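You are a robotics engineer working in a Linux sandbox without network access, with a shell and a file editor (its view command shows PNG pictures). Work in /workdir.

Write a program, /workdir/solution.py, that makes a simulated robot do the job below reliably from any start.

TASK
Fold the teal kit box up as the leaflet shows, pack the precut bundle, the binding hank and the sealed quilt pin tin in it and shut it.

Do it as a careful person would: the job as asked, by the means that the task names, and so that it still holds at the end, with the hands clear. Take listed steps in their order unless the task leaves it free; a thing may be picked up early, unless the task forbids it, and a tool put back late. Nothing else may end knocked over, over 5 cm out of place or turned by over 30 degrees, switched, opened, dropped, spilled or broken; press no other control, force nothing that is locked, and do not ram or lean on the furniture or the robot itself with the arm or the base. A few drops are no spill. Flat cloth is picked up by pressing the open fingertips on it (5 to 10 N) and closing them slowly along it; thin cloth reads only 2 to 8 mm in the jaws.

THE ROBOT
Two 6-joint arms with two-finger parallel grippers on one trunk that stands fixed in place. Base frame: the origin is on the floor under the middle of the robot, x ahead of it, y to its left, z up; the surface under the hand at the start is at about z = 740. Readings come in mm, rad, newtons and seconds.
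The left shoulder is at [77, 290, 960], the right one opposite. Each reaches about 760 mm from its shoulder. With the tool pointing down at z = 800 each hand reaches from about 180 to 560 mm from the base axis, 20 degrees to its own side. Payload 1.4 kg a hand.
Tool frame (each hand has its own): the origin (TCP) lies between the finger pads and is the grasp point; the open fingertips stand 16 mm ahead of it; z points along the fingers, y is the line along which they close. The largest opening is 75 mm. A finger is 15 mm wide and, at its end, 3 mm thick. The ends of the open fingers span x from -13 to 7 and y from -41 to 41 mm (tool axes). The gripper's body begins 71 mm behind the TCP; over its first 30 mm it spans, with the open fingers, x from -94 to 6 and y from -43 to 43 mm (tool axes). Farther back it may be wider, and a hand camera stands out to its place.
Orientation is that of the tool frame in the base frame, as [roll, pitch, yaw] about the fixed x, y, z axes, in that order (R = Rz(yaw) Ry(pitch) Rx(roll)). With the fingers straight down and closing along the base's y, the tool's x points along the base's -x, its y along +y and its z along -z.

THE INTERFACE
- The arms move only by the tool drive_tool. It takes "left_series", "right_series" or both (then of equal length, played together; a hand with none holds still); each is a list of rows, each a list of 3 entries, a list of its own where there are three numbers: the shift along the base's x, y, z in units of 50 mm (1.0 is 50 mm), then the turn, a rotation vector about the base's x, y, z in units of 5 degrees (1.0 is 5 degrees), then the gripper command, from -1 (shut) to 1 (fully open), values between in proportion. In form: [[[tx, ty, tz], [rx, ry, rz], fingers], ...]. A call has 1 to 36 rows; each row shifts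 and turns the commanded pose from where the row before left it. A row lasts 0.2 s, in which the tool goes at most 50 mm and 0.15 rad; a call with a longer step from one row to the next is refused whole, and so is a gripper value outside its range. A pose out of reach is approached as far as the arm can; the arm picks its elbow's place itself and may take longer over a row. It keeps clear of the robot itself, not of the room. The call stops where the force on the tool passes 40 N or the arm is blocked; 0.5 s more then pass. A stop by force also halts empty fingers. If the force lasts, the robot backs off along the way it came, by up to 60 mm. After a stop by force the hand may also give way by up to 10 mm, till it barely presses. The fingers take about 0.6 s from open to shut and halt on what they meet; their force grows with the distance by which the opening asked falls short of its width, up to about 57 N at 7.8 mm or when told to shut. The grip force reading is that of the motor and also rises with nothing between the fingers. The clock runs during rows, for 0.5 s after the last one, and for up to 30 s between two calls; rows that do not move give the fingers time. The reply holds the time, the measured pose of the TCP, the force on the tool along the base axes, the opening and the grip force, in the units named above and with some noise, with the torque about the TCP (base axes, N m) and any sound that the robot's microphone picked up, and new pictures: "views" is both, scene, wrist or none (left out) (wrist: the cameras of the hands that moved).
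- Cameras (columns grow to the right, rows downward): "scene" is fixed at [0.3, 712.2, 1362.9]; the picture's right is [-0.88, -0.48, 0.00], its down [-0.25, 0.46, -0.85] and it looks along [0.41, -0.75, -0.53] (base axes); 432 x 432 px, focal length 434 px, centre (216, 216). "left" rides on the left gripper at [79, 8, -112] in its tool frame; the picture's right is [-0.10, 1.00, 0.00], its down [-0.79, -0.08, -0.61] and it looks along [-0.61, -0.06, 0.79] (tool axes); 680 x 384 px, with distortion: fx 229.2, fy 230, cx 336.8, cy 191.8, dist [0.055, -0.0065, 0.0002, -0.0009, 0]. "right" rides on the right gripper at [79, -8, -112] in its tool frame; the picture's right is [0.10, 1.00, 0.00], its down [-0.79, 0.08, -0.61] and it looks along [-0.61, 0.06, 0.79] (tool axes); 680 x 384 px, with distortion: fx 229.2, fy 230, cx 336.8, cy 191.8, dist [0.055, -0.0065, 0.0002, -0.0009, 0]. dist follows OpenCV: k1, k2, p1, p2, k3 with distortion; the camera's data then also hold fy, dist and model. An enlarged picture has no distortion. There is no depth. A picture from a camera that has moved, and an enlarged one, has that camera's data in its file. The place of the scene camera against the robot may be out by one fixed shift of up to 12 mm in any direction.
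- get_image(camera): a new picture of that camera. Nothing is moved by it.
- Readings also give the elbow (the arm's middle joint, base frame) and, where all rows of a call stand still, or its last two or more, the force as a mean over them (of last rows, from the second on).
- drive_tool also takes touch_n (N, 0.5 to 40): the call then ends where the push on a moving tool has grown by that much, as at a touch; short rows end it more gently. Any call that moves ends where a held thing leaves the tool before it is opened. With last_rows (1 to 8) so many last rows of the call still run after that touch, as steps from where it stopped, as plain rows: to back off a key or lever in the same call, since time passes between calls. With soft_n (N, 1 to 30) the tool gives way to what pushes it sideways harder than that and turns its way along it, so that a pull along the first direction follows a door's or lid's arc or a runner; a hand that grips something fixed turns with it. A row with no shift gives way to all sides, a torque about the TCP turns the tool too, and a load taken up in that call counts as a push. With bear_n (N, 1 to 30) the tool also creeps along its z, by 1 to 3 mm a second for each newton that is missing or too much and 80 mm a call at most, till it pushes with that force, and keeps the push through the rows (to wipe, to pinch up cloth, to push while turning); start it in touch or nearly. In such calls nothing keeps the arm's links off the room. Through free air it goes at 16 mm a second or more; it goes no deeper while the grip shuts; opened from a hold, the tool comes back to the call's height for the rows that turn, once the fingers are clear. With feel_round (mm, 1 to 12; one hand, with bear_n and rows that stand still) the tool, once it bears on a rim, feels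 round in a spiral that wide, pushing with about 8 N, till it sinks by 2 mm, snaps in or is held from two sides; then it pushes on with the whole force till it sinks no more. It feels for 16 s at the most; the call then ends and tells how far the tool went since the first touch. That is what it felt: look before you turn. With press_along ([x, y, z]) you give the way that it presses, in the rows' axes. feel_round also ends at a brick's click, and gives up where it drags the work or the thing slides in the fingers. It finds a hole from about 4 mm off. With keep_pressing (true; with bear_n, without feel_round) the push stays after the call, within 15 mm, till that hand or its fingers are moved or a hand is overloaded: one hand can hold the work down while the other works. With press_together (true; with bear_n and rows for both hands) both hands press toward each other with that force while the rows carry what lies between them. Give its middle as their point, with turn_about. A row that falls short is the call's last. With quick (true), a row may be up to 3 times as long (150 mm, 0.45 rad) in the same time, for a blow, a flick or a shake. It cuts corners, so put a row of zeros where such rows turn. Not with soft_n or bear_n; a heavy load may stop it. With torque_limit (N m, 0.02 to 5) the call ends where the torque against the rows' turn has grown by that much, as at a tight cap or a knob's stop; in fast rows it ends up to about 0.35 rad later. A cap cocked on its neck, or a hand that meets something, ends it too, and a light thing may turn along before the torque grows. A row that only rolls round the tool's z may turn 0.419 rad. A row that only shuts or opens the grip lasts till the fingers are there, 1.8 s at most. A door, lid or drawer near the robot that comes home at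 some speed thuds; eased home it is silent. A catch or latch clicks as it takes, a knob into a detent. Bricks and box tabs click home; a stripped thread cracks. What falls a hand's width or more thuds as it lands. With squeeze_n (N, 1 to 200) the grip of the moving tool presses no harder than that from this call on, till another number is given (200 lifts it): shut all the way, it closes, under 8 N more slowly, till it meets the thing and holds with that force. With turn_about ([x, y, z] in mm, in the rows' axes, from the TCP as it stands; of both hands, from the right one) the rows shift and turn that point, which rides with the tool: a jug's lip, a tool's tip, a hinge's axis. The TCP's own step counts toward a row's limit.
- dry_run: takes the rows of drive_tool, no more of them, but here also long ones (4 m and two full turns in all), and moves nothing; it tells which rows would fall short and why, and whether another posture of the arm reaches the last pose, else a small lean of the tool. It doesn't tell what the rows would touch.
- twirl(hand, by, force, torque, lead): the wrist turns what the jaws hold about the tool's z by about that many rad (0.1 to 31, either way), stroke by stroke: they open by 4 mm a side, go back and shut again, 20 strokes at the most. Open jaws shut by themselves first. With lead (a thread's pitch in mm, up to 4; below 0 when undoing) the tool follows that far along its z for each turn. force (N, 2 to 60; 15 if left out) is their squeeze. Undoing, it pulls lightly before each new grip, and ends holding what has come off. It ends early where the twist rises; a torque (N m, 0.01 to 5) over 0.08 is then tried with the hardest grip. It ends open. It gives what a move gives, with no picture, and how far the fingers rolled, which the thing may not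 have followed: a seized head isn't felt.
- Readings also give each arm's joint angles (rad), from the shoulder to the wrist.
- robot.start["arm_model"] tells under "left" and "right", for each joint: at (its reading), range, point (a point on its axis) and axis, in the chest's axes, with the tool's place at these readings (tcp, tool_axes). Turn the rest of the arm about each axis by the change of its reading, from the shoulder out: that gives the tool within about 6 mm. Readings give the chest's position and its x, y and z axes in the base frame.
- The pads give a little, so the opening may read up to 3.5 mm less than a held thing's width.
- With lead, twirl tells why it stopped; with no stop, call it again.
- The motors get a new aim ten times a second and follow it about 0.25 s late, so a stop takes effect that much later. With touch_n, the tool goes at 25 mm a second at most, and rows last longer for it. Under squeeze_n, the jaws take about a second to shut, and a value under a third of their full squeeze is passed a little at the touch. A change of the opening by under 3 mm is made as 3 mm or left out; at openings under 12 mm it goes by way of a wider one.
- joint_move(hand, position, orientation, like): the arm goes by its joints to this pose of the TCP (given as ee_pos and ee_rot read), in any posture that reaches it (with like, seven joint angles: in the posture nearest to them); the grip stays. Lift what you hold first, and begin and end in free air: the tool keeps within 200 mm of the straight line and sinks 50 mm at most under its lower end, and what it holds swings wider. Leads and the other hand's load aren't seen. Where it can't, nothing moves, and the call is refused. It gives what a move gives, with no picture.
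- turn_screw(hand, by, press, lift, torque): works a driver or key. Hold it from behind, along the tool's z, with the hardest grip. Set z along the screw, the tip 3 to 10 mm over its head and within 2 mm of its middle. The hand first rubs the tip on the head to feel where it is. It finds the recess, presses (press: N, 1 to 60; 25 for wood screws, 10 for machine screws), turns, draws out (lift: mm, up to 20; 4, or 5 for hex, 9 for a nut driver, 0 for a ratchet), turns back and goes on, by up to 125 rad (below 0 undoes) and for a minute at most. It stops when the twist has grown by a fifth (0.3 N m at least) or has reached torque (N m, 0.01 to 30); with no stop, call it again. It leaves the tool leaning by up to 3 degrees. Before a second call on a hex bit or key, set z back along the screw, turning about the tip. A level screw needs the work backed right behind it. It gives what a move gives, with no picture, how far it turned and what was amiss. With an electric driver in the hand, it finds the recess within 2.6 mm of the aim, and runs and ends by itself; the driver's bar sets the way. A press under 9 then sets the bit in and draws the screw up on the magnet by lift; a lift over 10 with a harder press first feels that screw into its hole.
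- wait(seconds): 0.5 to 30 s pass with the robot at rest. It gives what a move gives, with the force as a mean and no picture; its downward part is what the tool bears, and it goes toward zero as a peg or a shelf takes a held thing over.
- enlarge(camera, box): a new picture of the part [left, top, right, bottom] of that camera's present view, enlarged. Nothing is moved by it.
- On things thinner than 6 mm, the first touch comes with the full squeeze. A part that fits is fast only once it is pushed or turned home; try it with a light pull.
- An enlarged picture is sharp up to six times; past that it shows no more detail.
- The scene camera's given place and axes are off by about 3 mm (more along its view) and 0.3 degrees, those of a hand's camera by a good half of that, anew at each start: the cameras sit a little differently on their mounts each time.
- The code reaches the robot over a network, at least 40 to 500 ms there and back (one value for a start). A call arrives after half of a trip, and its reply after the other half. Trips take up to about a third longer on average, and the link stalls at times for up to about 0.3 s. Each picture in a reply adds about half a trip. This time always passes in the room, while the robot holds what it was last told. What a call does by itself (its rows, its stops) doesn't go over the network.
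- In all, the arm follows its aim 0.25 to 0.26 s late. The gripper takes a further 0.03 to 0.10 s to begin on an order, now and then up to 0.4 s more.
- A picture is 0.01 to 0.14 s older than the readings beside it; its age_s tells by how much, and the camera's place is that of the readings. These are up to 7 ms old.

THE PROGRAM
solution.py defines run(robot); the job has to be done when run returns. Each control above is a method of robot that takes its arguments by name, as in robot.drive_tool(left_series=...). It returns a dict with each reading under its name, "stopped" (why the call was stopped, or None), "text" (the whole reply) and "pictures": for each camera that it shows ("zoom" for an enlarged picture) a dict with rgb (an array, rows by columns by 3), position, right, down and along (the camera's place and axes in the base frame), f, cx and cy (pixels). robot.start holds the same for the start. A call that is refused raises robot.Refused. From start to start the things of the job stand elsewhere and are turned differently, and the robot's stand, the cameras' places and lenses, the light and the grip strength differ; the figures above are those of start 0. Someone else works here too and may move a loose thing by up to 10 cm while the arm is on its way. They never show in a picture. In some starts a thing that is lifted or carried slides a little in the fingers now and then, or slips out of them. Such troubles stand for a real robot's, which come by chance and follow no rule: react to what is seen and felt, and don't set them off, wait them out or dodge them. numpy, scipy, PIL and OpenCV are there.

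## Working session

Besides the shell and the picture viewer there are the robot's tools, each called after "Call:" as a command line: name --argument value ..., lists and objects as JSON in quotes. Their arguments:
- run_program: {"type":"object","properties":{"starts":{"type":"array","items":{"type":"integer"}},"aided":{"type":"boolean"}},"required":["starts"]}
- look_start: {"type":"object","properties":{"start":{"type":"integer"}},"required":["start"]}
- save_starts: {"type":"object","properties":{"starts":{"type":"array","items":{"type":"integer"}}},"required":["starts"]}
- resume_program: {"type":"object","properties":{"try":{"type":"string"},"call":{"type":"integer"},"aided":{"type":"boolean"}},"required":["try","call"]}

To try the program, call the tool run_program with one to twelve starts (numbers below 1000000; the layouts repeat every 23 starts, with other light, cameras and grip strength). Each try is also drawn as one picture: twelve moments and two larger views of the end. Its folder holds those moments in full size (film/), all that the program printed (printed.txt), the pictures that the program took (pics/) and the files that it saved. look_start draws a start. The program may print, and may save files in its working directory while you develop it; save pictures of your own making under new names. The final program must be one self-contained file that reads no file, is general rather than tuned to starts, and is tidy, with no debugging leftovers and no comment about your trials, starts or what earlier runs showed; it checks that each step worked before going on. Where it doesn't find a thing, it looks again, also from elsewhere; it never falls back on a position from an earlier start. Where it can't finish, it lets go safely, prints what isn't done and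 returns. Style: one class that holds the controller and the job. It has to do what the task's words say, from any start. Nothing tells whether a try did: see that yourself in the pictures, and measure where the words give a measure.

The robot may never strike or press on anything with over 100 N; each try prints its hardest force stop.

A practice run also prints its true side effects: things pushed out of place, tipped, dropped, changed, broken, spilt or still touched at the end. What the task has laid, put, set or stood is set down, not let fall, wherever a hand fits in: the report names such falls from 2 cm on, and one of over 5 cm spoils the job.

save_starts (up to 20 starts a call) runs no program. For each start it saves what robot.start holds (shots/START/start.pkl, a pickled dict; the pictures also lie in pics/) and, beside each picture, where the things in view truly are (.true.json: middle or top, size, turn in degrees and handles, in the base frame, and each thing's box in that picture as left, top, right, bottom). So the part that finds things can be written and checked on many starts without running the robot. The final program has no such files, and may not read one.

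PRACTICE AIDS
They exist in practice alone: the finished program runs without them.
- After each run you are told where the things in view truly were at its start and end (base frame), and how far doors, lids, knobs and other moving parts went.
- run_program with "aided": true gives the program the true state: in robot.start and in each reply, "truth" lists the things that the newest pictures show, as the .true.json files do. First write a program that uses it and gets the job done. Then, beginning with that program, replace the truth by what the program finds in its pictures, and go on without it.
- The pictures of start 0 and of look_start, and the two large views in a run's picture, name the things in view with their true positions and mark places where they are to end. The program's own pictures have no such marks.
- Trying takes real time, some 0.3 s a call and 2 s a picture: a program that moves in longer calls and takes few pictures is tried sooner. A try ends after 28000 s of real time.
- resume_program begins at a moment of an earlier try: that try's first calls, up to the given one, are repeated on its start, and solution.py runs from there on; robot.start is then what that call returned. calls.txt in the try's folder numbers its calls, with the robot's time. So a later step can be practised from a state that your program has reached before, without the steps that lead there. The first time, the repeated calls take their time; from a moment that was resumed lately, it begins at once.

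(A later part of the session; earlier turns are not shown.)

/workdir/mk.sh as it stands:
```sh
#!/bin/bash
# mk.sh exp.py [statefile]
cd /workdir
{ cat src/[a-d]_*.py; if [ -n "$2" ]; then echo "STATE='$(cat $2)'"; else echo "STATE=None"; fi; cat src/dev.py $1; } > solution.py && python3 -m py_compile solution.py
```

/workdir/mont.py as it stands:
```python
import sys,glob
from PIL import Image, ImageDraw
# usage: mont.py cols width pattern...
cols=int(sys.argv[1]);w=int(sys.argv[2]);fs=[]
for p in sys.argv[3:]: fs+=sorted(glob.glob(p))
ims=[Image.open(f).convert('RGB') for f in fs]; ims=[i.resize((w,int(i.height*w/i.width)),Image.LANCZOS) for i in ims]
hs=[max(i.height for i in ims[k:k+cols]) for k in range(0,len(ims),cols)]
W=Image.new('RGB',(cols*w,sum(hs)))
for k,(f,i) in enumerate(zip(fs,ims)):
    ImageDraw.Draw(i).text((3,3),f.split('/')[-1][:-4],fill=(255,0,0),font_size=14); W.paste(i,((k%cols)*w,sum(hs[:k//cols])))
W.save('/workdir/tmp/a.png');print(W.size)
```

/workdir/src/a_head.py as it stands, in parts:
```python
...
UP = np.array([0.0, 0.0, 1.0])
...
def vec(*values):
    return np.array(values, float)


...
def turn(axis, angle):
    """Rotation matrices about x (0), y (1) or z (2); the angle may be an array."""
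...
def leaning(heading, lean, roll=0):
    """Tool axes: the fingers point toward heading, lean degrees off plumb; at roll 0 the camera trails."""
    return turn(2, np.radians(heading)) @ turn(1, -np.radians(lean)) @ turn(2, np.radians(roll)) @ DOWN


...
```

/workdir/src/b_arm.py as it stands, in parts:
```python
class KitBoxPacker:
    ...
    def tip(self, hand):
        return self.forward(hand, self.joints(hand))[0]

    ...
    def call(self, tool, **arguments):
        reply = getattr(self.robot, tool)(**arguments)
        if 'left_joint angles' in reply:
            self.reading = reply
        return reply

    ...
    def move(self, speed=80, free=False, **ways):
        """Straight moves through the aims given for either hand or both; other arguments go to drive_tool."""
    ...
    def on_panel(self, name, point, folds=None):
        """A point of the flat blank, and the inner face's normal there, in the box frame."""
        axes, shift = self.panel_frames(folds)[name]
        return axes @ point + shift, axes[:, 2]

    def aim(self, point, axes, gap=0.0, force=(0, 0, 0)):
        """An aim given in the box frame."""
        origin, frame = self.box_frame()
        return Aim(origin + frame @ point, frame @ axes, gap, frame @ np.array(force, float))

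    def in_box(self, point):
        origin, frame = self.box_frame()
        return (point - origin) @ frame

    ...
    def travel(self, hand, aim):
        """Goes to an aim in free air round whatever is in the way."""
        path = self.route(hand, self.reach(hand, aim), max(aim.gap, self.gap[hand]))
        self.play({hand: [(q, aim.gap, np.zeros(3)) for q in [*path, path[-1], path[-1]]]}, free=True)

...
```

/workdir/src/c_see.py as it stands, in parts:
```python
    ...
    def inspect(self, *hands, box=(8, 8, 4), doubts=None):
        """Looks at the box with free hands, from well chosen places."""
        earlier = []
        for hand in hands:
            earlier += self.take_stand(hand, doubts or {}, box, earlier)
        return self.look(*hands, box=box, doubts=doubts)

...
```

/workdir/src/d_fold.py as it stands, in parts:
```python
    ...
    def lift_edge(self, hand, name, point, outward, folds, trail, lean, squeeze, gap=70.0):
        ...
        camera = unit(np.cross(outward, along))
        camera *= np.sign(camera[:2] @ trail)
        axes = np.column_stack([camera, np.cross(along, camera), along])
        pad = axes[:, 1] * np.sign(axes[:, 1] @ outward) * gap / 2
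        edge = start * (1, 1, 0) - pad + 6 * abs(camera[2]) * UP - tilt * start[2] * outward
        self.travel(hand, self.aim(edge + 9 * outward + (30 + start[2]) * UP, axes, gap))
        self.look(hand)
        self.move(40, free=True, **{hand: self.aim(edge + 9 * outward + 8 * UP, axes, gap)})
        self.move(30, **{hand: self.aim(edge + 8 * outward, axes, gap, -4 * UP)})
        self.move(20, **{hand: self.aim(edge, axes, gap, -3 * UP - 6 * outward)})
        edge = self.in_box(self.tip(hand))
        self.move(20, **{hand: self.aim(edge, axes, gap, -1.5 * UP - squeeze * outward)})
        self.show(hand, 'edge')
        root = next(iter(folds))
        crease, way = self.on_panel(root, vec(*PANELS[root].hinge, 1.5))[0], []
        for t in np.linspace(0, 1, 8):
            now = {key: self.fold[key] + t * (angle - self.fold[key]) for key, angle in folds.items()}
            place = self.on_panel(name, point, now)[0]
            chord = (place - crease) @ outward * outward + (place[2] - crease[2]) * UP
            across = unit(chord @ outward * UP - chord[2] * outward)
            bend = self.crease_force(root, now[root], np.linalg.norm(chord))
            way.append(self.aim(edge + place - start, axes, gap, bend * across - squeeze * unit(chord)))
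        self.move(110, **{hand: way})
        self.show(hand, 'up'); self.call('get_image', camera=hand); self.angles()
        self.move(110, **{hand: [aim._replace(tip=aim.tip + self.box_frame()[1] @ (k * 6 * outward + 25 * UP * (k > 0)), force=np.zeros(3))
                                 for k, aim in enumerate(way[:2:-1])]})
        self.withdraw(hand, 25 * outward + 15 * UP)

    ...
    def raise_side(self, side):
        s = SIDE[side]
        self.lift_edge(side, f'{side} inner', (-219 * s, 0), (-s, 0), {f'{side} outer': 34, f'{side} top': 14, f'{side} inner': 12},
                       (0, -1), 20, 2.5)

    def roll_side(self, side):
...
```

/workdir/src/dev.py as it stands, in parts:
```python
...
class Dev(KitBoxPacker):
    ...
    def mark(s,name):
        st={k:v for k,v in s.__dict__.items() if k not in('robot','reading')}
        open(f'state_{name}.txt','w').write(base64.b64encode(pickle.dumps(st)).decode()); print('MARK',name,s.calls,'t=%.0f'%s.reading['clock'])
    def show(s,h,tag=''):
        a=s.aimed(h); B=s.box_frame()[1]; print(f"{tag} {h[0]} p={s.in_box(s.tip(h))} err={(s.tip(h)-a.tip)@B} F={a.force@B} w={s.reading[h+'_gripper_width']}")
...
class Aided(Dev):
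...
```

View /workdir/tmp/a.png

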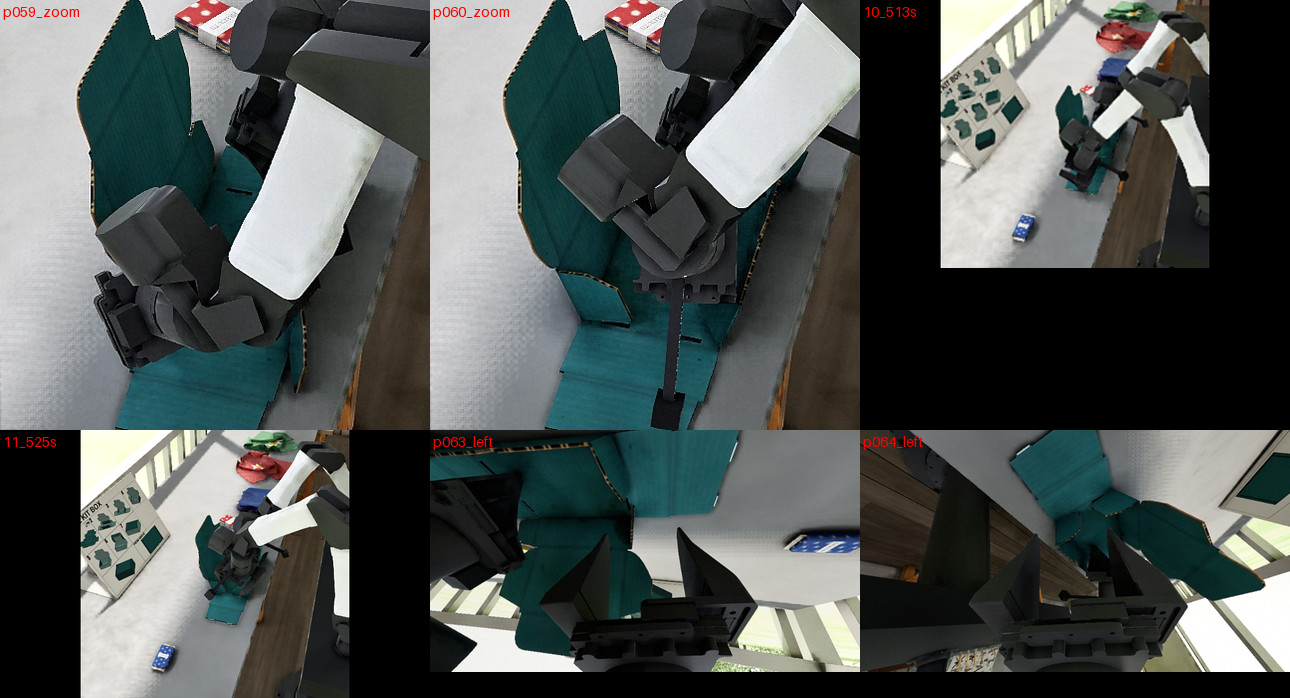

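```bash
cd /workdir && ls -la src/old; for r in 018 019; do cut -c1-200 runs/${r}_start19/printed.txt | tail -32; done; grep -l "Fp" src/old/* | head
```

```text
total 36
drwxr-xr-x 2 agent agent 4096 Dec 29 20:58 .
drwxr-xr-x 3 agent agent 4096 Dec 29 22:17 ..
-rw-r--r-- 1 agent agent  931 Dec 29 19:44 e1.py
-rw-r--r-- 1 agent agent 1001 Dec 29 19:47 e2.py
-rw-r--r-- 1 agent agent 1157 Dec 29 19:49 e3.py
-rw-r--r-- 1 agent agent  785 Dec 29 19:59 e4.py
-rw-r--r-- 1 agent agent 1053 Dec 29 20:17 e5.py
-rw-r--r-- 1 agent agent 1066 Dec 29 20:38 e6.py
-rw-r--r-- 1 agent agent 1458 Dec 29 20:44 e7.py
 r p=[-16.2  -1.2   3.4] err=[ 3.8 -1.2  0.4] rot=[-1. -0.  0.] Fd=[  0.   0. -18.] w=59.8
down l p=[-235.    -3.9   -0.3] err=[-7.  -3.9 -0.3] rot=[1. 1. 0.] Fd=[ 0.  0. -3.] w=0.0
in l p=[-219.3   -0.3    0.1] err=[ 1.4 -0.3  0.1] rot=[-0.  0. -0.] Fd=[ 4.  0. -2.] w=0.0
up l p=[-207.4    1.1   32.5] err=[ 8.5  1.1 -1.2] rot=[-1. -1. -0.] Fd=[ 2.4  0.  -0.3] w=0.0
held [463.0, -45.0, 741.0] -81.0 0 
free [463.0, -45.0, 741.0] -81.0 0 
down l p=[-229.6   -0.3    0. ] err=[-1.6 -0.3  0. ] rot=[ 1. -0.  0.] Fd=[ 0.  0. -3.] w=0.0
in l p=[-218.8    3.     2.8] err=[1.9 3.  2.8] rot=[-0. -1. -1.] Fd=[ 4.  0. -2.] w=0.0
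up l p=[-210.7    1.9   33.4] err=[ 5.2  1.9 -0.4] rot=[-1. -0. -0.] Fd=[ 2.4  0.  -0.3] w=0.0
held [463.0, -45.0, 741.0] -81.0 0 
free [463.0, -45.0, 741.0] -81.0 0 
down l p=[-231.     2.1    0.5] err=[-3.   2.1  0.5] rot=[ 0. -1.  0.] Fd=[ 0.  0. -3.] w=0.0
in l p=[-220.4    2.1    0.4] err=[1.2 2.  0.4] rot=[-1. -1. -0.] Fd=[ 4.  0. -2.] w=0.0
up l p=[-215.9    2.2   30.3] err=[ 1.1  2.  -3.4] rot=[-0. -0. -0.] Fd=[ 2.4  0.  -0.3] w=0.0
held [463.0, -46.0, 741.0] -81.0 0 liw=5 low=9 lwt=6
free [463.0, -46.0, 741.0] -81.0 0 
down l p=[-228.6   -0.5   -0.1] err=[-0.6 -0.5 -0.1] rot=[ 0. -0.  0.] Fd=[ 0.  0. -3.] w=0.0
in l p=[-190.     7.4   10.4] err=[30.7  7.4 10.4] rot=[-5. -3. -1.] Fd=[ 5.5  0.  -2. ] w=0.0
up l p=[-185.7    2.2   67. ] err=[12.8  2.2 -3.3] rot=[-3. -1. -0.] Fd=[ 3.3 -0.  -1.9] w=0.0
held [463.0, -46.0, 741.0] -81.0 0 
free [463.0, -46.0, 741.0] -81.0 0 
MARK a 65
back 0 2.5 [-228.6    1.5    0.5] [-219.     1.7    0.8] [-219.9    2.7    0.7] [-213.9    1.8   25.1] held [463.0, -46.0, 741.0] -81.0 0 liw=4 low=8 lwt=5
back -10 2.5 [-224.4    2.8    0.7] [-219.7    2.4    1.2] [-220.7    2.5    1.6] [-215.7    1.8   24. ] held [463.0, -46.0, 741.0] -81.0 0 liw=4 low=7 lwt=5
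back -5 1.5 [-226.    -0.8    0.2] [-220.    -0.3    0.6] [-220.8    0.3    0.9] [-212.3    2.6   27.5] held [463.0, -46.0, 741.0] -81.0 0 liw=1 lwt=1
pad 4 2.5 [-228.4    1.    -0.3] [-221.7    1.3    0.7] [-221.9    1.3    1. ] [-214.9    0.3   24.9] held [463.0, -46.0, 741.0] -81.0 0 liw=4 low=8 lwt=5
pad 4 1.5 [-227.2    1.4    0.1] [-220.8    1.3    0.6] [-220.5    2.7    1.2] [-215.2    1.5   25.7] held [463.0, -46.0, 741.0] -81.0 0 liw=4 low=8 lwt=4
pad 12 2.5 [-228.2   -0.2    0.3] [-222.9   -0.    -0. ] [-218.     1.3    1.2] [-215.5    1.3   24.5] held [463.0, -46.0, 741.0] -81.0 0 liw=4 low=8 lwt=4
edge 0 2.5 [-228.2   -2.1   -0.9] [-219.    -1.3   -0.6] [-219.4   -0.4    0.1] [-206.5    5.9   32.6] held [463.0, -46.0, 741.0] -81.0 0 liw=1 lwt=1
no edge
pad 4 2.5 [-227.5    1.2    0.2] [-221.5    1.2    0.2] [-221.1    2.     0.9] [-195.1    0.5   66.5] held [463.0, -46.0, 741.0] -81.0 0 liw=9 low=26 lwt=10
free [463.0, -46.0, 741.0] -81.0 0 low=5
MARK a 123
src/old/e6.py
src/old/e7.py
```

```bash
cd /workdir && cat src/old/e7.py; python3 - <<'E'
import json
for r in ('039',):
    print(open(f'/workdir/runs/{r}_start19/calls.txt').read().split('\n')[270:284])
E
```

```text
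def run(robot):
    d=Ctl(robot,STATE)
    d.snap('left')
    for kind,lam,Fp,top in [('back',0,2.5,14),('back',-10,2.5,14),('back',-5,1.5,14),('pad',4,2.5,14),('pad',4,1.5,14),('pad',12,2.5,14),('edge',0,2.5,14),('edge',-10,2.5,14),('pad',4,2.5,35)]:
        o,B=d.box(); X,Y,Z=B.T
        def P(x,y,z): return o+B@V(x,y,z)
        z=-Z*np.cos(rad(lam))+X*np.sin(rad(lam))
        R=frame(z,-Y) if kind!='edge' else frame(z,-X)
        if kind=='edge': R=frame(z,X) if d.marg('left',P(-230,0,0),frame(z,X))>.1 else None
        if R is None: print('no edge'); continue
        g=75 if kind=='pad' else 0
        off={'pad':-37.5*np.sign(R[:,1]@X)*R[:,1],'back':3*X,'edge':6*X}[kind]
        def arc(a): a=rad(a); return P(-98.2-120.8*np.cos(a),0,120.8*np.sin(a))-off
        d.go(left=[(arc(0)-X*8+Z*40,R,g,Z*0),(arc(0)-X*8+Z*4,)],learn=True)
        d.go(left=(arc(0)-X*7,None,None,-Z*5),v=20); p0=d.at('left')[0]+off
        d.go(left=(arc(0),None,None,-Z*5+X*5),v=15,hold=1); p1=d.at('left')[0]+off
        d.go(left=(arc(0),None,None,-Z*2+X*Fp),v=20,hold=0); p2=d.at('left')[0]+off
        d.go(left=[(arc(a),None,None,(X*np.cos(rad(a))-Z*np.sin(rad(a)))*Fp+Z*.4) for a in np.linspace(0,top,5)],v=25,hold=1); p3=d.at('left')[0]+off
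        d.snap('left'); print(kind,lam,Fp,*[B.T@(p-o) for p in (p0,p1,p2,p3)],end=' '); d.angles('held')
        d.go(left=(arc(top)-X*15,None,None,Z*0),v=40)
    d.snap('left'); d.angles('free')
    d.mark('a');d.done()
['271 506.5 s get_image', '272 509.3 s drive_tool', '273 509.4 s get_image', '274 511.1 s drive_tool', '275 512.1 s drive_tool', '276 513.4 s drive_tool', '277 514.4 s drive_tool', '278 516.6 s drive_tool', '279 516.8 s get_image', '280 518.8 s drive_tool', '281 520.0 s drive_tool', '282 524.9 s drive_tool', '283 525.1 s get_image', '']
```

```bash
cd /workdir && python3 - <<'E'
p='src/d_fold.py'; s=open(p).read()
s=s.replace("""        self.move(110, **{hand: way})
        self.show(hand, 'up')""","""        self.move(25, **{hand: way})
        self.show(hand, 'up')""")
s=s.replace("""{f'{side} outer': 34, f'{side} top': 14, f'{side} inner': 12},
                       (0, -1), 20, 2.5)""","""{f'{side} outer': 32, f'{side} top': 11, f'{side} inner': 10},
                       (0, -1), 6, 2.5, 55)""")
open(p,'w').write(s)
E
cat > src/e1.py <<'E'
def run(robot):
    d=Aided(robot); d.fold.update({'front':75,'back':67,'lid':6})
    for k in range(3):
        d.raise_side('left'); d.inspect('left',box=(3,3,2),doubts={'left outer':6,'left top':2,'left inner':2})
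        if d.on_panel('left inner',vec(-219,0,0))[0][2]>9: break
    d.mark('c')
    d.roll_side('left'); d.mark('d')
E
./mk.sh src/e1.py runs/039_start19/state_b.txt && python3 dry.py
```

```text
mark c
width 74.9
width 74.9
mark d
dry ok
```

Call:
resume_program --try "039_start19" --call 271 --aided true

```text
start 19: the program ran to its end; ended at 605 s after 71 calls; force stops 0; side effects: kit box is still touched; picture: runs/040_start19/film.png
truly, at the start (base frame, mm): teal kit box middle [463.0, -45.0, 741.0], turned -81.0 degrees; precut bundle middle [567.0, -341.0, 749.0], turned 65.0 degrees; teal kit box inside top [466.0, -44.0, 743.0], turned -81.0 degrees; binding hank middle [555.0, 411.0, 748.0], turned -178.0 degrees; sealed quilt pin tin middle [630.0, -224.0, 748.0], turned -167.0 degrees; teal kit box left front ear middle [357.0, 61.0, 741.0], turned to -0.0 degrees (shut 90.0, open 0.0); teal kit box left wall top middle [437.0, 113.0, 741.0], turned to 0.0 degrees (shut 90.0, open 0.0); teal kit box left inner wall middle [432.0, 144.0, 741.0], turned to 0.0 degrees (shut 90.0, open 0.0); teal kit box left outer wall middle [442.0, 81.0, 741.0], turned to -0.0 degrees (shut 90.0, open 0.0); teal kit box right front ear middle [396.0, -178.0, 741.0], turned to -0.0 degrees (shut 90.0, open 0.0); teal kit box front wall middle [376.0, -59.0, 741.0], turned to 0.0 degrees (shut 90.0, open 0.0); teal kit box left back ear middle [529.0, 88.0, 741.0], turned to 0.0 degrees (shut 90.0, open 0.0); teal kit box right outer wall middle [483.0, -171.0, 741.0], turned to -0.0 degrees (shut 90.0, open 0.0); teal kit box right wall top middle [488.0, -203.0, 741.0], turned to 0.0 degrees (shut 90.0, open 0.0); teal kit box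 right inner wall middle [493.0, -234.0, 741.0], turned to 0.0 degrees (shut 90.0, open 0.0); teal kit box back wall middle [550.0, -31.0, 741.0], turned to -0.0 degrees (shut 90.0, open 0.0)
truly, at the end (base frame, mm): teal kit box middle [445.0, 2.0, 741.0], turned -88.0 degrees; precut bundle middle [567.0, -341.0, 749.0], turned 65.0 degrees; teal kit box inside top [449.0, 2.0, 743.0], turned -88.0 degrees; binding hank middle [555.0, 411.0, 748.0], turned -178.0 degrees; sealed quilt pin tin middle [630.0, -224.0, 748.0], turned -167.0 degrees; teal kit box left front ear middle [400.0, 108.0, 773.0], turned to 61.0 degrees (shut 90.0, open 0.0); teal kit box front wall middle [381.0, 0.0, 770.0], turned to 78.5 degrees (shut 90.0, open 0.0); teal kit box right front ear middle [376.0, -120.0, 767.0], turned to -19.3 degrees (shut 90.0, open 0.0); teal kit box right outer wall middle [449.0, -126.0, 742.0], turned to 0.0 degrees (shut 90.0, open 0.0); teal kit box left outer wall middle [442.0, 129.0, 742.0], turned to 0.2 degrees (shut 90.0, open 0.0); teal kit box left back ear middle [489.0, 104.0, 777.0], turned to 75.9 degrees (shut 90.0, open 0.0); teal kit box right wall top middle [450.0, -158.0, 742.0], turned to -0.0 degrees (shut 90.0, open 0.0); teal kit box back wall middle [516.0, 4.0, 768.0], turned to 67.3 degrees (shut 90.0, open 0.0); teal kit box left wall top middle [441.0, 161.0, 742.0], turned to -0.3 degrees (shut 90.0, open 0.0); teal kit box right back ear middle [524.0, -117.0, 765.0], turned to -12.2 degrees (shut 90.0, open 0.0); teal kit box right inner wall middle [451.0, -190.0, 742.0], turned to -0.0 degrees (shut 90.0, open 0.0)
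truly, parts that move: teal kit box left front ear turns from 90 (shut) to 0 (open) degrees: -0 at the start, -19.4 to 149.6 on the way, 61 at the end; teal kit box left wall top turns from 90 (shut) to 0 (open) degrees: 0 at the start, -0.6 to 0 on the way, -0.3 at the end; teal kit box left inner wall turns from 90 (shut) to 0 (open) degrees: 0 at the start, -0.6 to 0 on the way, -0.2 at the end; teal kit box left outer wall turns from 90 (shut) to 0 (open) degrees: -0 at the start, -0 to 0.7 on the way, 0.2 at the end; teal kit box right front ear turns from 90 (shut) to 0 (open) degrees: -0 at the start, -19.4 to -0 on the way, -19.3 at the end; teal kit box front wall turns from 90 (shut) to 0 (open) degrees: 0 at the start, 0 to 86.6 on the way, 78.5 at the end; teal kit box left back ear turns from 90 (shut) to 0 (open) degrees: 0 at the start, -12.3 to 148.3 on the way, 75.9 at the end; teal kit box right outer wall turns from 90 (shut) to 0 (open) degrees: -0 at the start, -0 to -0 on the way, 0 at the end
13 lo=1 lt=-1 rfe=-19 rbe=-12?
  seen 233 0.81 [1.7 1.4 0.3 1.  1.7 1.8]
look [452.4  -0.3 -87.8] [ 7.4 -2.3  0.2] lo=0/1 lt=0/-1 li=0/-0
MARK c 307 t=568
    [-203.   -3.   25.] e [0.4 8.  3.1] F0.4+0.0 [0. 0. 0.] [ 56. -28.   2.]
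    [-192.   -3.   48.] e [1.4 2.9 3.7] F0.7+-0.4 [ 1. -4. -0.] [ 56. -28.   2.]
    [-172.   -3.   68.] e [ 4.7 -0.5  5.3] F0.8+-0.6 [ 1. -5. -0.] [ 56. -28.   2.]
    [-140.   -3.   60.] e [ 6.5 -6.5  1.1] F1.4+-0.8 [ 1. -4. -0.] [ 56. -28.   2.]
    [-116.   -3.   48.] e [ 6.2 -3.2  3. ] F2.3+-1.3 [-1. -0.  2.] [ 56. -28.   2.]
    [-103.   -3.   45.] e [ 4.4 -0.8  3.7] F3.0+-2.1 [-1.  2.  3.] [ 56. -28.   2.]
    [-103.   -3.   45.] e [1.6 1.7 2.5] F3.0+-2.7 [-1.  1.  2.] [ 56. -28.   2.]
up l p=[-101.4   -1.3   47.5] err=[2.6 0.8 0.4] F=[ 0.3 -0.   0. ] w=0.0
up [445.   1. -88.] 0 front=75 back=67 lid=6? lfe=78 lbe=76 lw=13 rfe=-19 rbe=-12?
roll l p=[-78.1  -5.6  67.1] err=[15.9 -2.6 11.3] F=[ 3.5 -0.   0. ] w=28.0
roll [445.   1. -88.] 0 front=74 back=67 lid=6? lfe=81 lbe=76 lw=13 rfe=-19 rbe=-12
roll l p=[-69.6  -7.3  76.1] err=[16.7 -4.3 11.2] F=[ 4.  -0.  -0.5] w=52.1
roll [445.   1. -88.] 0 front=74 back=67 lid=6? lfe=78 lbe=76 lw=13 rfe=-19 rbe=-12
roll l p=[-67.8  -6.5  65.4] err=[15.4 -3.5  8. ] F=[ 3.5 -0.  -1.5] w=49.0
roll [445.   1. -88.] 0 front=75 back=67 lid=6? lfe=76 lbe=76 lw=13 rfe=-19 rbe=-12
roll l p=[-69.   -6.2  54.9] err=[13.5 -3.2  4.4] F=[ 2.5  0.  -2. ] w=45.8
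roll [445.   2. -88.] 0 front=77 back=67 lid=6? lfe=68 lbe=76 lw=13 rfe=-19 rbe=-12
roll l p=[-70.9  -3.2  44. ] err=[12.9 -0.2  2.2] F=[ 1.5 -0.  -2. ] w=39.9
roll [445.   2. -88.] 0 front=78 back=67 lid=6? lfe=61 lbe=76 lw=13 rfe=-19 rbe=-12
roll l p=[-80.4  -4.   33.2] err=[ 5.8 -1.  -2. ] F=[ 0.8  0.  -1.5] w=31.1
roll [445.   2. -88.] 0 front=79 back=67 lid=6? lfe=56 lbe=76 lw=13? rfe=-19 rbe=-12
roll l p=[-85.   -1.9  28.1] err=[6.  1.1 0.7] F=[ 0.3 -0.  -1. ] w=22.0
roll [445.   2. -88.] 0 front=79 back=67 lid=6? lfe=54 lbe=76 lw=13? rfe=-19 rbe=-12
width 0.0
pinch l p=[-91.6  -1.2  24.7] err=[2.4 1.8 0.7] F=[0. 0. 0.] w=0.0
pinch [445.   2. -88.] 0 front=79 back=67 lid=6? lfe=60 lbe=76 lw=13? rfe=-19 rbe=-12
width 0.0
pinch l p=[-91.1  -0.5  25.2] err=[2.9 2.5 1.2] F=[0. 0. 0.] w=0.0
pinch [445.   2. -88.] 0 front=79 back=67 lid=6? lfe=60 lbe=76 lw=13? rfe=-19 rbe=-12
open l p=[-90.4  -0.   25.4] err=[3.6 3.  1.4] F=[0. 0. 0.] w=39.9
open [445.   2. -88.] 0 front=79 back=67 lid=6? lfe=46 lbe=76 lw=13? rfe=-19 rbe=-12
MARK d 342 t=605
```

```bash
cd /workdir && head -24 runs/040_start19/printed.txt | cut -c1-160; ls runs/040_start19/p*_left.png | head -9 | tr '\n' ' '; python3 mont.py 2 600 $(ls runs/040_start19/p*_left.png | sed -n '1,2p;4,5p')
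```

```text
  seen 107 0.9 [1.8 1.6 0.3]
look [449.7  -0.4 -87.8] [ 4.7 -2.4  0.2] 
edge l p=[-189.    -2.5    4.8] err=[ 1.  -1.1 -0.5] F=[ 2.5 -0.  -1.5] w=54.9
up l p=[-148.5    0.1   81. ] err=[ 9.8  1.4 -4.8] F=[ 2.2 -0.  -1.3] w=54.9
 [445.   2. -88.] 0 front=75 back=67 lid=6? lfe=78 lbe=76 lw=13 lo=1 li=-1 rfe=-19 rbe=-12?
  seen 230 0.8 [1.7 1.4 0.3 1.1 1.8 1.8]
look [450.8   0.7 -87.9] [ 5.8 -1.3  0.1] lo=1/1 lt=-0/-0 li=-0/-1
  seen 115 0.91 [1.8 1.6 0.3]
look [449.3   0.6 -87.9] [ 4.3 -1.4  0.1] 
edge l p=[-187.7   -3.4    6. ] err=[ 1.4 -0.8  0.3] F=[ 2.5 -0.  -1.5] w=54.9
up l p=[-148.8   -1.4   78.5] err=[ 8.6  1.2 -5.5] F=[ 2.2  0.  -1.3] w=54.9
 [445.   2. -88.] 0 front=75 back=67 lid=6? lfe=78 lbe=76 lw=13 lo=1 li=-1 rfe=-19 rbe=-12?
  seen 198 0.82 [1.6 1.5 0.3 1.  1.6 1.6]
look [450.7   0.1 -87.7] [ 5.7 -1.9  0.3] lo=0/1 lt=0/-0 li=0/-1
  seen 109 0.89 [1.8 1.6 0.3]
look [449.4   0.3 -87.9] [ 4.4 -1.7  0.1] 
edge l p=[-188.1   -2.8    5.8] err=[ 1.4 -1.1  0.3] F=[ 2.5  0.  -1.5] w=54.9
up l p=[-149.1    0.1   80.4] err=[ 8.7  1.8 -5. ] F=[ 2.2 -0.  -1.3] w=54.9
 [445.   2. -88.] 0 front=75 back=67 lid=6? lfe=78 lbe=76 lw=13 lo=1 lt=-1 rfe=-19 rbe=-12?
  seen 233 0.81 [1.7 1.4 0.3 1.  1.7 1.8]
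look [452.4  -0.3 -87.8] [ 7.4 -2.3  0.2] lo=0/1 lt=0/-1 li=0/-0
MARK c 307 t=568
    [-203.   -3.   25.] e [0.4 8.  3.1] F0.4+0.0 [0. 0. 0.] [ 56. -28.   2.]
    [-192.   -3.   48.] e [1.4 2.9 3.7] F0.7+-0.4 [ 1. -4. -0.] [ 56. -28.   2.]
runs/040_start19/p062_left.png runs/040_start19/p063_left.png runs/040_start19/p064_left.png runs/040_start19/p065_left.png runs/040_start19/p066_left.png runs/040_start19/p067_left.png runs/040_start19/p068_left.png runs/040_start19/p069_left.png runs/040_start19/p070_left.png (1200, 676)
```

View /workdir/tmp/a.png

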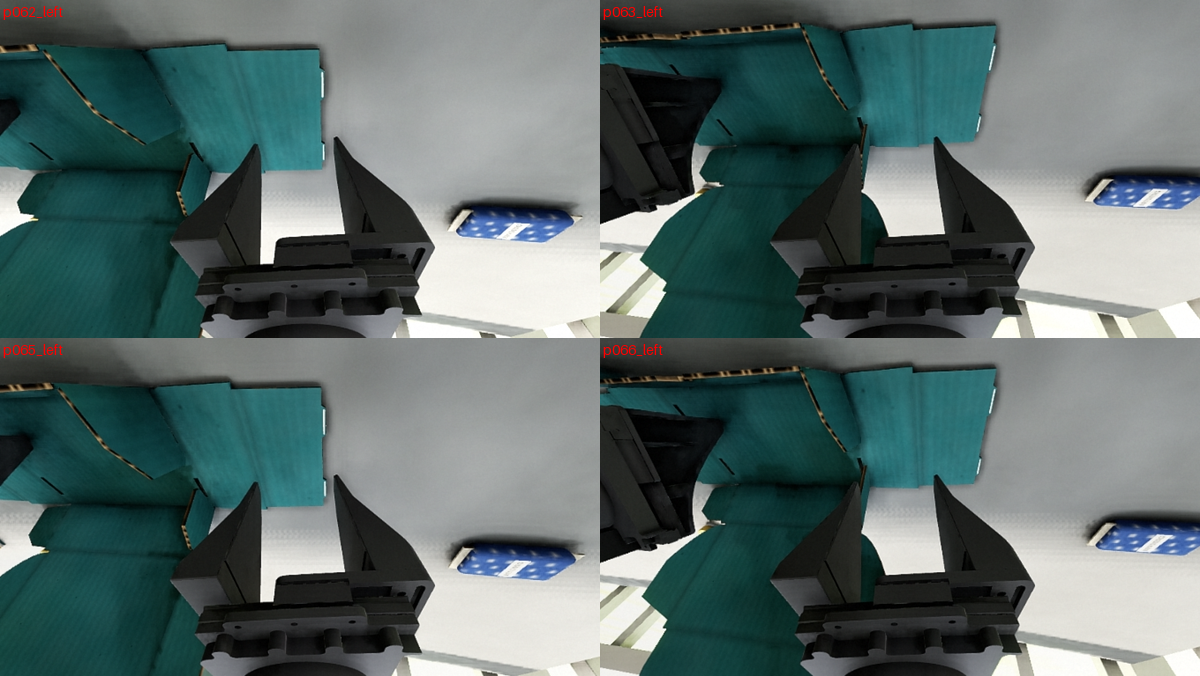

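```bash
cd /workdir && python3 - <<'E'
p='src/d_fold.py'; s=open(p).read()
old=s[s.index("        self.move(30, **{hand: self.aim(edge + 8 * outward"):s.index("        self.show(hand, 'edge')")]
new='''        self.move(20, **{hand: self.aim(edge + 8 * outward, axes, gap, -5 * UP)})
        self.move(15, **{hand: self.aim(edge, axes, gap, -5 * UP - 4 * outward)})
        self.show(hand, 'in')
        self.move(20, **{hand: self.aim(edge, axes, gap, -2 * UP - squeeze * outward)})
        edge = self.in_box(self.tip(hand))
'''
s=s.replace(old,new).replace("(0, -1), 6, 2.5, 55)","(0, -1), 4, 2.0, 55)")
open(p,'w').write(s)
E
cat > src/e1.py <<'E'
def run(robot):
    d=Aided(robot); d.fold.update({'front':75,'back':67,'lid':6})
    for k in range(3):
        d.raise_side('left'); d.inspect('left',box=(3,3,2),doubts={'left outer':6,'left top':2,'left inner':2})
        if d.on_panel('left inner',vec(-219,0,0))[0][2]>9: break
    else: return
    d.mark('c')
    d.roll_side('left'); d.mark('d')
E
./mk.sh src/e1.py runs/039_start19/state_b.txt
```

```text
(no output)
```

Call:
resume_program --try "039_start19" --call 271 --aided true

```text
start 19: the program ran to its end; ended at 570 s after 36 calls; force stops 0; side effects: kit box is still touched; picture: runs/041_start19/film.png
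truly, at the start (base frame, mm): teal kit box middle [463.0, -45.0, 741.0], turned -81.0 degrees; precut bundle middle [567.0, -341.0, 749.0], turned 65.0 degrees; teal kit box inside top [466.0, -44.0, 743.0], turned -81.0 degrees; binding hank middle [555.0, 411.0, 748.0], turned -178.0 degrees; sealed quilt pin tin middle [630.0, -224.0, 748.0], turned -167.0 degrees; teal kit box left front ear middle [357.0, 61.0, 741.0], turned to -0.0 degrees (shut 90.0, open 0.0); teal kit box left wall top middle [437.0, 113.0, 741.0], turned to 0.0 degrees (shut 90.0, open 0.0); teal kit box left inner wall middle [432.0, 144.0, 741.0], turned to 0.0 degrees (shut 90.0, open 0.0); teal kit box left outer wall middle [442.0, 81.0, 741.0], turned to -0.0 degrees (shut 90.0, open 0.0); teal kit box right front ear middle [396.0, -178.0, 741.0], turned to -0.0 degrees (shut 90.0, open 0.0); teal kit box front wall middle [376.0, -59.0, 741.0], turned to 0.0 degrees (shut 90.0, open 0.0); teal kit box left back ear middle [529.0, 88.0, 741.0], turned to 0.0 degrees (shut 90.0, open 0.0); teal kit box right outer wall middle [483.0, -171.0, 741.0], turned to -0.0 degrees (shut 90.0, open 0.0); teal kit box right wall top middle [488.0, -203.0, 741.0], turned to 0.0 degrees (shut 90.0, open 0.0); teal kit box right inner wall middle [493.0, -234.0, 741.0], turned to 0.0 degrees (shut 90.0, open 0.0); teal kit box back wall middle [550.0, -31.0, 741.0], turned to -0.0 degrees (shut 90.0, open 0.0)
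truly, at the end (base frame, mm): teal kit box middle [445.0, 2.0, 741.0], turned -88.0 degrees; precut bundle middle [567.0, -341.0, 749.0], turned 65.0 degrees; teal kit box inside top [449.0, 2.0, 743.0], turned -88.0 degrees; binding hank middle [555.0, 411.0, 748.0], turned -178.0 degrees; sealed quilt pin tin middle [630.0, -224.0, 748.0], turned -167.0 degrees; teal kit box front wall middle [378.0, 0.0, 769.0], turned to 74.7 degrees (shut 90.0, open 0.0); teal kit box right front ear middle [374.0, -120.0, 766.0], turned to -19.3 degrees (shut 90.0, open 0.0); teal kit box right outer wall middle [449.0, -126.0, 742.0], turned to 0.0 degrees (shut 90.0, open 0.0); teal kit box left front ear middle [400.0, 101.0, 775.0], turned to 78.3 degrees (shut 90.0, open 0.0); teal kit box left inner wall middle [439.0, 193.0, 742.0], turned to 0.1 degrees (shut 90.0, open 0.0); teal kit box right wall top middle [450.0, -158.0, 742.0], turned to -0.0 degrees (shut 90.0, open 0.0); teal kit box left wall top middle [440.0, 162.0, 742.0], turned to 0.1 degrees (shut 90.0, open 0.0); teal kit box back wall middle [515.0, 4.0, 768.0], turned to 67.2 degrees (shut 90.0, open 0.0); teal kit box left outer wall middle [441.0, 129.0, 742.0], turned to 0.2 degrees (shut 90.0, open 0.0); teal kit box right back ear middle [523.0, -116.0, 765.0], turned to -12.2 degrees (shut 90.0, open 0.0); teal kit box left back ear middle [488.0, 104.0, 777.0], turned to 75.9 degrees (shut 90.0, open 0.0)
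truly, parts that move: teal kit box left front ear turns from 90 (shut) to 0 (open) degrees: -0 at the start, -0 to 78.3 on the way, 78.3 at the end; teal kit box left wall top turns from 90 (shut) to 0 (open) degrees: 0 at the start, -0.3 to 0.4 on the way, 0.1 at the end; teal kit box left inner wall turns from 90 (shut) to 0 (open) degrees: 0 at the start, -0.1 to 0.2 on the way, 0.1 at the end; teal kit box left outer wall turns from 90 (shut) to 0 (open) degrees: -0 at the start, -0 to 0.9 on the way, 0.2 at the end; teal kit box right front ear turns from 90 (shut) to 0 (open) degrees: -0 at the start, -19.4 to -0 on the way, -19.3 at the end; teal kit box front wall turns from 90 (shut) to 0 (open) degrees: 0 at the start, 0 to 74.7 on the way, 74.7 at the end; teal kit box left back ear turns from 90 (shut) to 0 (open) degrees: 0 at the start, 0 to 76 on the way, 75.9 at the end; teal kit box right outer wall turns from 90 (shut) to 0 (open) degrees: -0 at the start, -0 to -0 on the way, 0 at the end
  seen 106 0.9 [1.8 1.6 0.3]
look [449.3  -0.6 -87.8] [ 4.3 -2.6  0.2] 
in l p=[-198.9   -0.1    4.7] err=[-7.1  0.2  0.4] F=[ 4. -0. -5.] w=55.3
edge l p=[-192.2   -0.9    4.3] err=[-0.4 -0.7  0.1] F=[ 2. -0. -2.] w=54.9
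up l p=[-154.     1.    80.2] err=[ 6.4  1.9 -4.8] F=[ 1.8 -0.  -1. ] w=54.9
 [445.   2. -88.] 0 front=75 back=67 lid=6? lfe=78 lbe=76 lw=13 rfe=-19 rbe=-12?
  seen 228 0.79 [1.7 1.4 0.3 1.1 1.8 1.8]
look [451.6  -0.3 -87.8] [ 6.6 -2.3  0.2] lo=0/0 lt=-0/-0 li=-0/-0
  seen 105 0.9 [1.8 1.6 0.3]
look [449.2   0.2 -87.9] [ 4.2 -1.8  0.1] 
in l p=[-198.2   -1.8    4.8] err=[-6.6 -1.5  0.5] F=[ 4. -0. -5.] w=55.3
edge l p=[-189.4    0.4    6.3] err=[2.3 0.7 2. ] F=[ 2. -0. -2.] w=54.9
up l p=[-150.6    1.1   79.4] err=[ 7.1  0.7 -6.8] F=[ 1.8  0.  -1. ] w=54.9
 [445.   2. -88.] 0 front=75 back=67 lid=6? lfe=78 lbe=76 lw=13 lo=1 rfe=-19 rbe=-12?
  seen 166 0.89 [1.6 1.5 0.3 1.  1.7 1.7]
look [450.4   0.4 -87.7] [ 5.4 -1.6  0.3] lo=2/1 lt=0/0 li=0/0
  seen 114 0.94 [1.8 1.6 0.3]
look [449.7   0.7 -87.9] [ 4.7 -1.3  0.1] 
in l p=[-198.6   -2.2    5.7] err=[-7.3 -1.9  0.8] F=[ 4. -0. -5.] w=54.9
edge l p=[-194.2   -2.2    5.1] err=[-3.  -1.9  0.3] F=[ 2. -0. -2.] w=54.9
up l p=[-156.4   -0.4   76.9] err=[ 6.1  1.8 -5.2] F=[ 1.8  0.  -1. ] w=54.9
 [445.   2. -88.] 0 front=75 back=67 lid=6? lfe=78 lbe=76 lw=13 rfe=-19 rbe=-12?
  seen 232 0.83 [1.7 1.4 0.3 1.  1.7 1.7]
look [451.    0.5 -87.9] [ 6.  -1.5  0.1] lo=0/0 lt=1/0 li=1/0
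```

```bash
cd /workdir && cat > src/e1.py <<'E'
def run(robot):
    d=Aided(robot); d.fold.update({'front':75,'back':67,'lid':6}); h='left'; d.box=vec(449.5,0,-87.9)
    for tilt,lean,gap,down,push,sq,y in ((4,0,75,5,5,2.5,0),(4,0,75,2,3.5,2.5,0),(4,0,55,2,3.5,2.5,0),(8,4,55,2,3.5,2,0),(4,0,75,2,3.5,2.5,-30),(15,0,75,2,3.5,2.5,0),(0,0,75,2,3.5,2.5,0),(4,-8,75,2,3.5,2.5,0),(4,15,75,2,3.5,2.5,0)):
        R=turn(1,-np.radians(tilt))@leaning(90,lean); off=turn(1,-np.radians(tilt))[:,0]*gap/2
        def A(a,dx=0,dz=0,f=(0,0,0)): a=np.radians(a); return d.aim(vec(-98.2-120.8*np.cos(a)+dx,y,120.8*np.sin(a)+dz)+off,R,gap,f)
        P=lambda:(d.in_box(d.tip(h))-off)[::2]
        d.travel(h,A(0,-8,30)); d.move(40,free=True,left=A(0,-8,4)); d.move(20,left=A(0,-7,0,(0,0,-down))); out=[P()]
        d.move(15,left=[A(0,0,0,(push,0,-down))]*2); out+=[P()]
        d.move(20,left=A(0,0,0,(sq,0,-min(2,down)))); out+=[P()]
        for lo,hi in ((0,5),(7,14)):
            d.move(25,left=[A(a,f=(sq*np.cos(np.radians(a)),0,.4-sq*np.sin(np.radians(a)))) for a in np.linspace(lo,hi,3)]); d.call('get_image',camera=h)
            out+=[P(),[d.tfold['left '+n] for n in('outer','top','inner')]]
        print(tilt,lean,gap,down,push,sq,y,*out)
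        d.move(40,left=A(14,-15))
E
./mk.sh src/e1.py runs/039_start19/state_b.txt
```

```text
(no output)
```

Call:
resume_program --try "039_start19" --call 271 --aided true

```text
start 19: the program ran to its end; ended at 616 s after 90 calls; force stops 0; side effects: kit box is still touched; picture: runs/042_start19/film.png
truly, at the start (base frame, mm): teal kit box middle [463.0, -45.0, 741.0], turned -81.0 degrees; precut bundle middle [567.0, -341.0, 749.0], turned 65.0 degrees; teal kit box inside top [466.0, -44.0, 743.0], turned -81.0 degrees; binding hank middle [555.0, 411.0, 748.0], turned -178.0 degrees; sealed quilt pin tin middle [630.0, -224.0, 748.0], turned -167.0 degrees; teal kit box left front ear middle [357.0, 61.0, 741.0], turned to -0.0 degrees (shut 90.0, open 0.0); teal kit box left wall top middle [437.0, 113.0, 741.0], turned to 0.0 degrees (shut 90.0, open 0.0); teal kit box left inner wall middle [432.0, 144.0, 741.0], turned to 0.0 degrees (shut 90.0, open 0.0); teal kit box left outer wall middle [442.0, 81.0, 741.0], turned to -0.0 degrees (shut 90.0, open 0.0); teal kit box right front ear middle [396.0, -178.0, 741.0], turned to -0.0 degrees (shut 90.0, open 0.0); teal kit box front wall middle [376.0, -59.0, 741.0], turned to 0.0 degrees (shut 90.0, open 0.0); teal kit box left back ear middle [529.0, 88.0, 741.0], turned to 0.0 degrees (shut 90.0, open 0.0); teal kit box right outer wall middle [483.0, -171.0, 741.0], turned to -0.0 degrees (shut 90.0, open 0.0); teal kit box right wall top middle [488.0, -203.0, 741.0], turned to 0.0 degrees (shut 90.0, open 0.0); teal kit box right inner wall middle [493.0, -234.0, 741.0], turned to 0.0 degrees (shut 90.0, open 0.0); teal kit box back wall middle [550.0, -31.0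, 741.0], turned to -0.0 degrees (shut 90.0, open 0.0)
truly, at the end (base frame, mm): teal kit box middle [452.0, -2.0, 741.0], turned -92.0 degrees; precut bundle middle [567.0, -341.0, 749.0], turned 65.0 degrees; teal kit box inside top [456.0, -2.0, 743.0], turned -92.0 degrees; binding hank middle [555.0, 411.0, 748.0], turned -178.0 degrees; sealed quilt pin tin middle [630.0, -224.0, 748.0], turned -167.0 degrees; teal kit box left inner wall middle [458.0, 190.0, 742.0], turned to 0.5 degrees (shut 90.0, open 0.0); teal kit box left wall top middle [457.0, 158.0, 742.0], turned to 0.3 degrees (shut 90.0, open 0.0); teal kit box front wall middle [385.0, 1.0, 769.0], turned to 74.7 degrees (shut 90.0, open 0.0); teal kit box right front ear middle [373.0, -118.0, 766.0], turned to -19.3 degrees (shut 90.0, open 0.0); teal kit box right outer wall middle [447.0, -129.0, 742.0], turned to 0.0 degrees (shut 90.0, open 0.0); teal kit box left outer wall middle [456.0, 126.0, 742.0], turned to 0.1 degrees (shut 90.0, open 0.0); teal kit box left front ear middle [414.0, 100.0, 775.0], turned to 78.2 degrees (shut 90.0, open 0.0); teal kit box back wall middle [518.0, -4.0, 770.0], turned to 74.3 degrees (shut 90.0, open 0.0); teal kit box right wall top middle [446.0, -161.0, 742.0], turned to -0.0 degrees (shut 90.0, open 0.0); teal kit box left back ear middle [497.0, 98.0, 775.0], turned to 75.9 degrees (shut 90.0, open 0.0); teal kit box right back ear middle [519.0, -125.0, 767.0], turned to -11.8 degrees (shut 90.0, open 0.0)
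truly, parts that move: teal kit box left front ear turns from 90 (shut) to 0 (open) degrees: -0 at the start, -0 to 78.3 on the way, 78.2 at the end; teal kit box left wall top turns from 90 (shut) to 0 (open) degrees: 0 at the start, 0 to 5.9 on the way, 0.3 at the end; teal kit box left inner wall turns from 90 (shut) to 0 (open) degrees: 0 at the start, 0 to 5.3 on the way, 0.5 at the end; teal kit box left outer wall turns from 90 (shut) to 0 (open) degrees: -0 at the start, -0 to 8.3 on the way, 0.1 at the end; teal kit box right front ear turns from 90 (shut) to 0 (open) degrees: -0 at the start, -19.4 to -0 on the way, -19.3 at the end; teal kit box front wall turns from 90 (shut) to 0 (open) degrees: 0 at the start, 0 to 74.7 on the way, 74.7 at the end; teal kit box left back ear turns from 90 (shut) to 0 (open) degrees: 0 at the start, 0 to 76 on the way, 75.9 at the end; teal kit box right outer wall turns from 90 (shut) to 0 (open) degrees: -0 at the start, -0 to -0 on the way, 0 at the end
4 0 75 5 5 2.5 0 [-225.3    0.6] [-219.5    0.5] [-217.4    0.5] [-216.     3.1] [0.2, 0.0, -0.0] [-212.2   16.5] [0.1, 0.0, -0.0]
4 0 75 2 3.5 2.5 0 [-226.9    0.5] [-218.8    0.8] [-217.     0.7] [-216.8    8.5] [2.7, 1.1, 0.9] [-216.1   19.8] [0.1, 0.9, 1.1]
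4 0 55 2 3.5 2.5 0 [-227.9    0.4] [-219.     0.7] [-216.7    1.2] [-216.5    9.9] [3.5, 1.7, 1.4] [-215.4   26.9] [7.7, 5.9, 5.3]
8 4 55 2 3.5 2 0 [-226.3    1.1] [-219.     1.7] [-217.5    1.3] [-217.7    8.1] [2.7, 1.1, 0.8] [-216.3   26.8] [7.5, 5.2, 4.6]
4 0 75 2 3.5 2.5 -30 [-228.    1.] [-217.5    1.2] [-215.     1.5] [-215.4    7.8] [2.8, 1.1, 0.8] [-214.6   26.9] [8.3, 5.3, 4.7]
15 0 75 2 3.5 2.5 0 [-225.9    1.4] [-218.8    1.7] [-216.7    1.8] [-217.    10.2] [3.2, 1.5, 1.2] [-215.6   27.1] [7.6, 5.3, 4.8]
0 0 75 2 3.5 2.5 0 [-225.3    3.2] [-218.8    3.1] [-216.3    2.8] [-216.6    7.9] [2.2, 0.9, 0.7] [-215.7   19.1] [0.3, 1.1, 1.2]
4 -8 75 2 3.5 2.5 0 [-226.3    2.2] [-218.3    2.1] [-216.4    1.6] [-216.4    7.6] [2.7, 1.1, 1.2] [-215.9   23.3] [6.7, 4.8, 4.3]
4 15 75 2 3.5 2.5 0 [-227.    3.] [-220.5    3.1] [-217.9    2.7] [-216.2    9.3] [2.7, 1.0, 0.7] [-215.3   27.8] [7.7, 5.1, 4.6]
```

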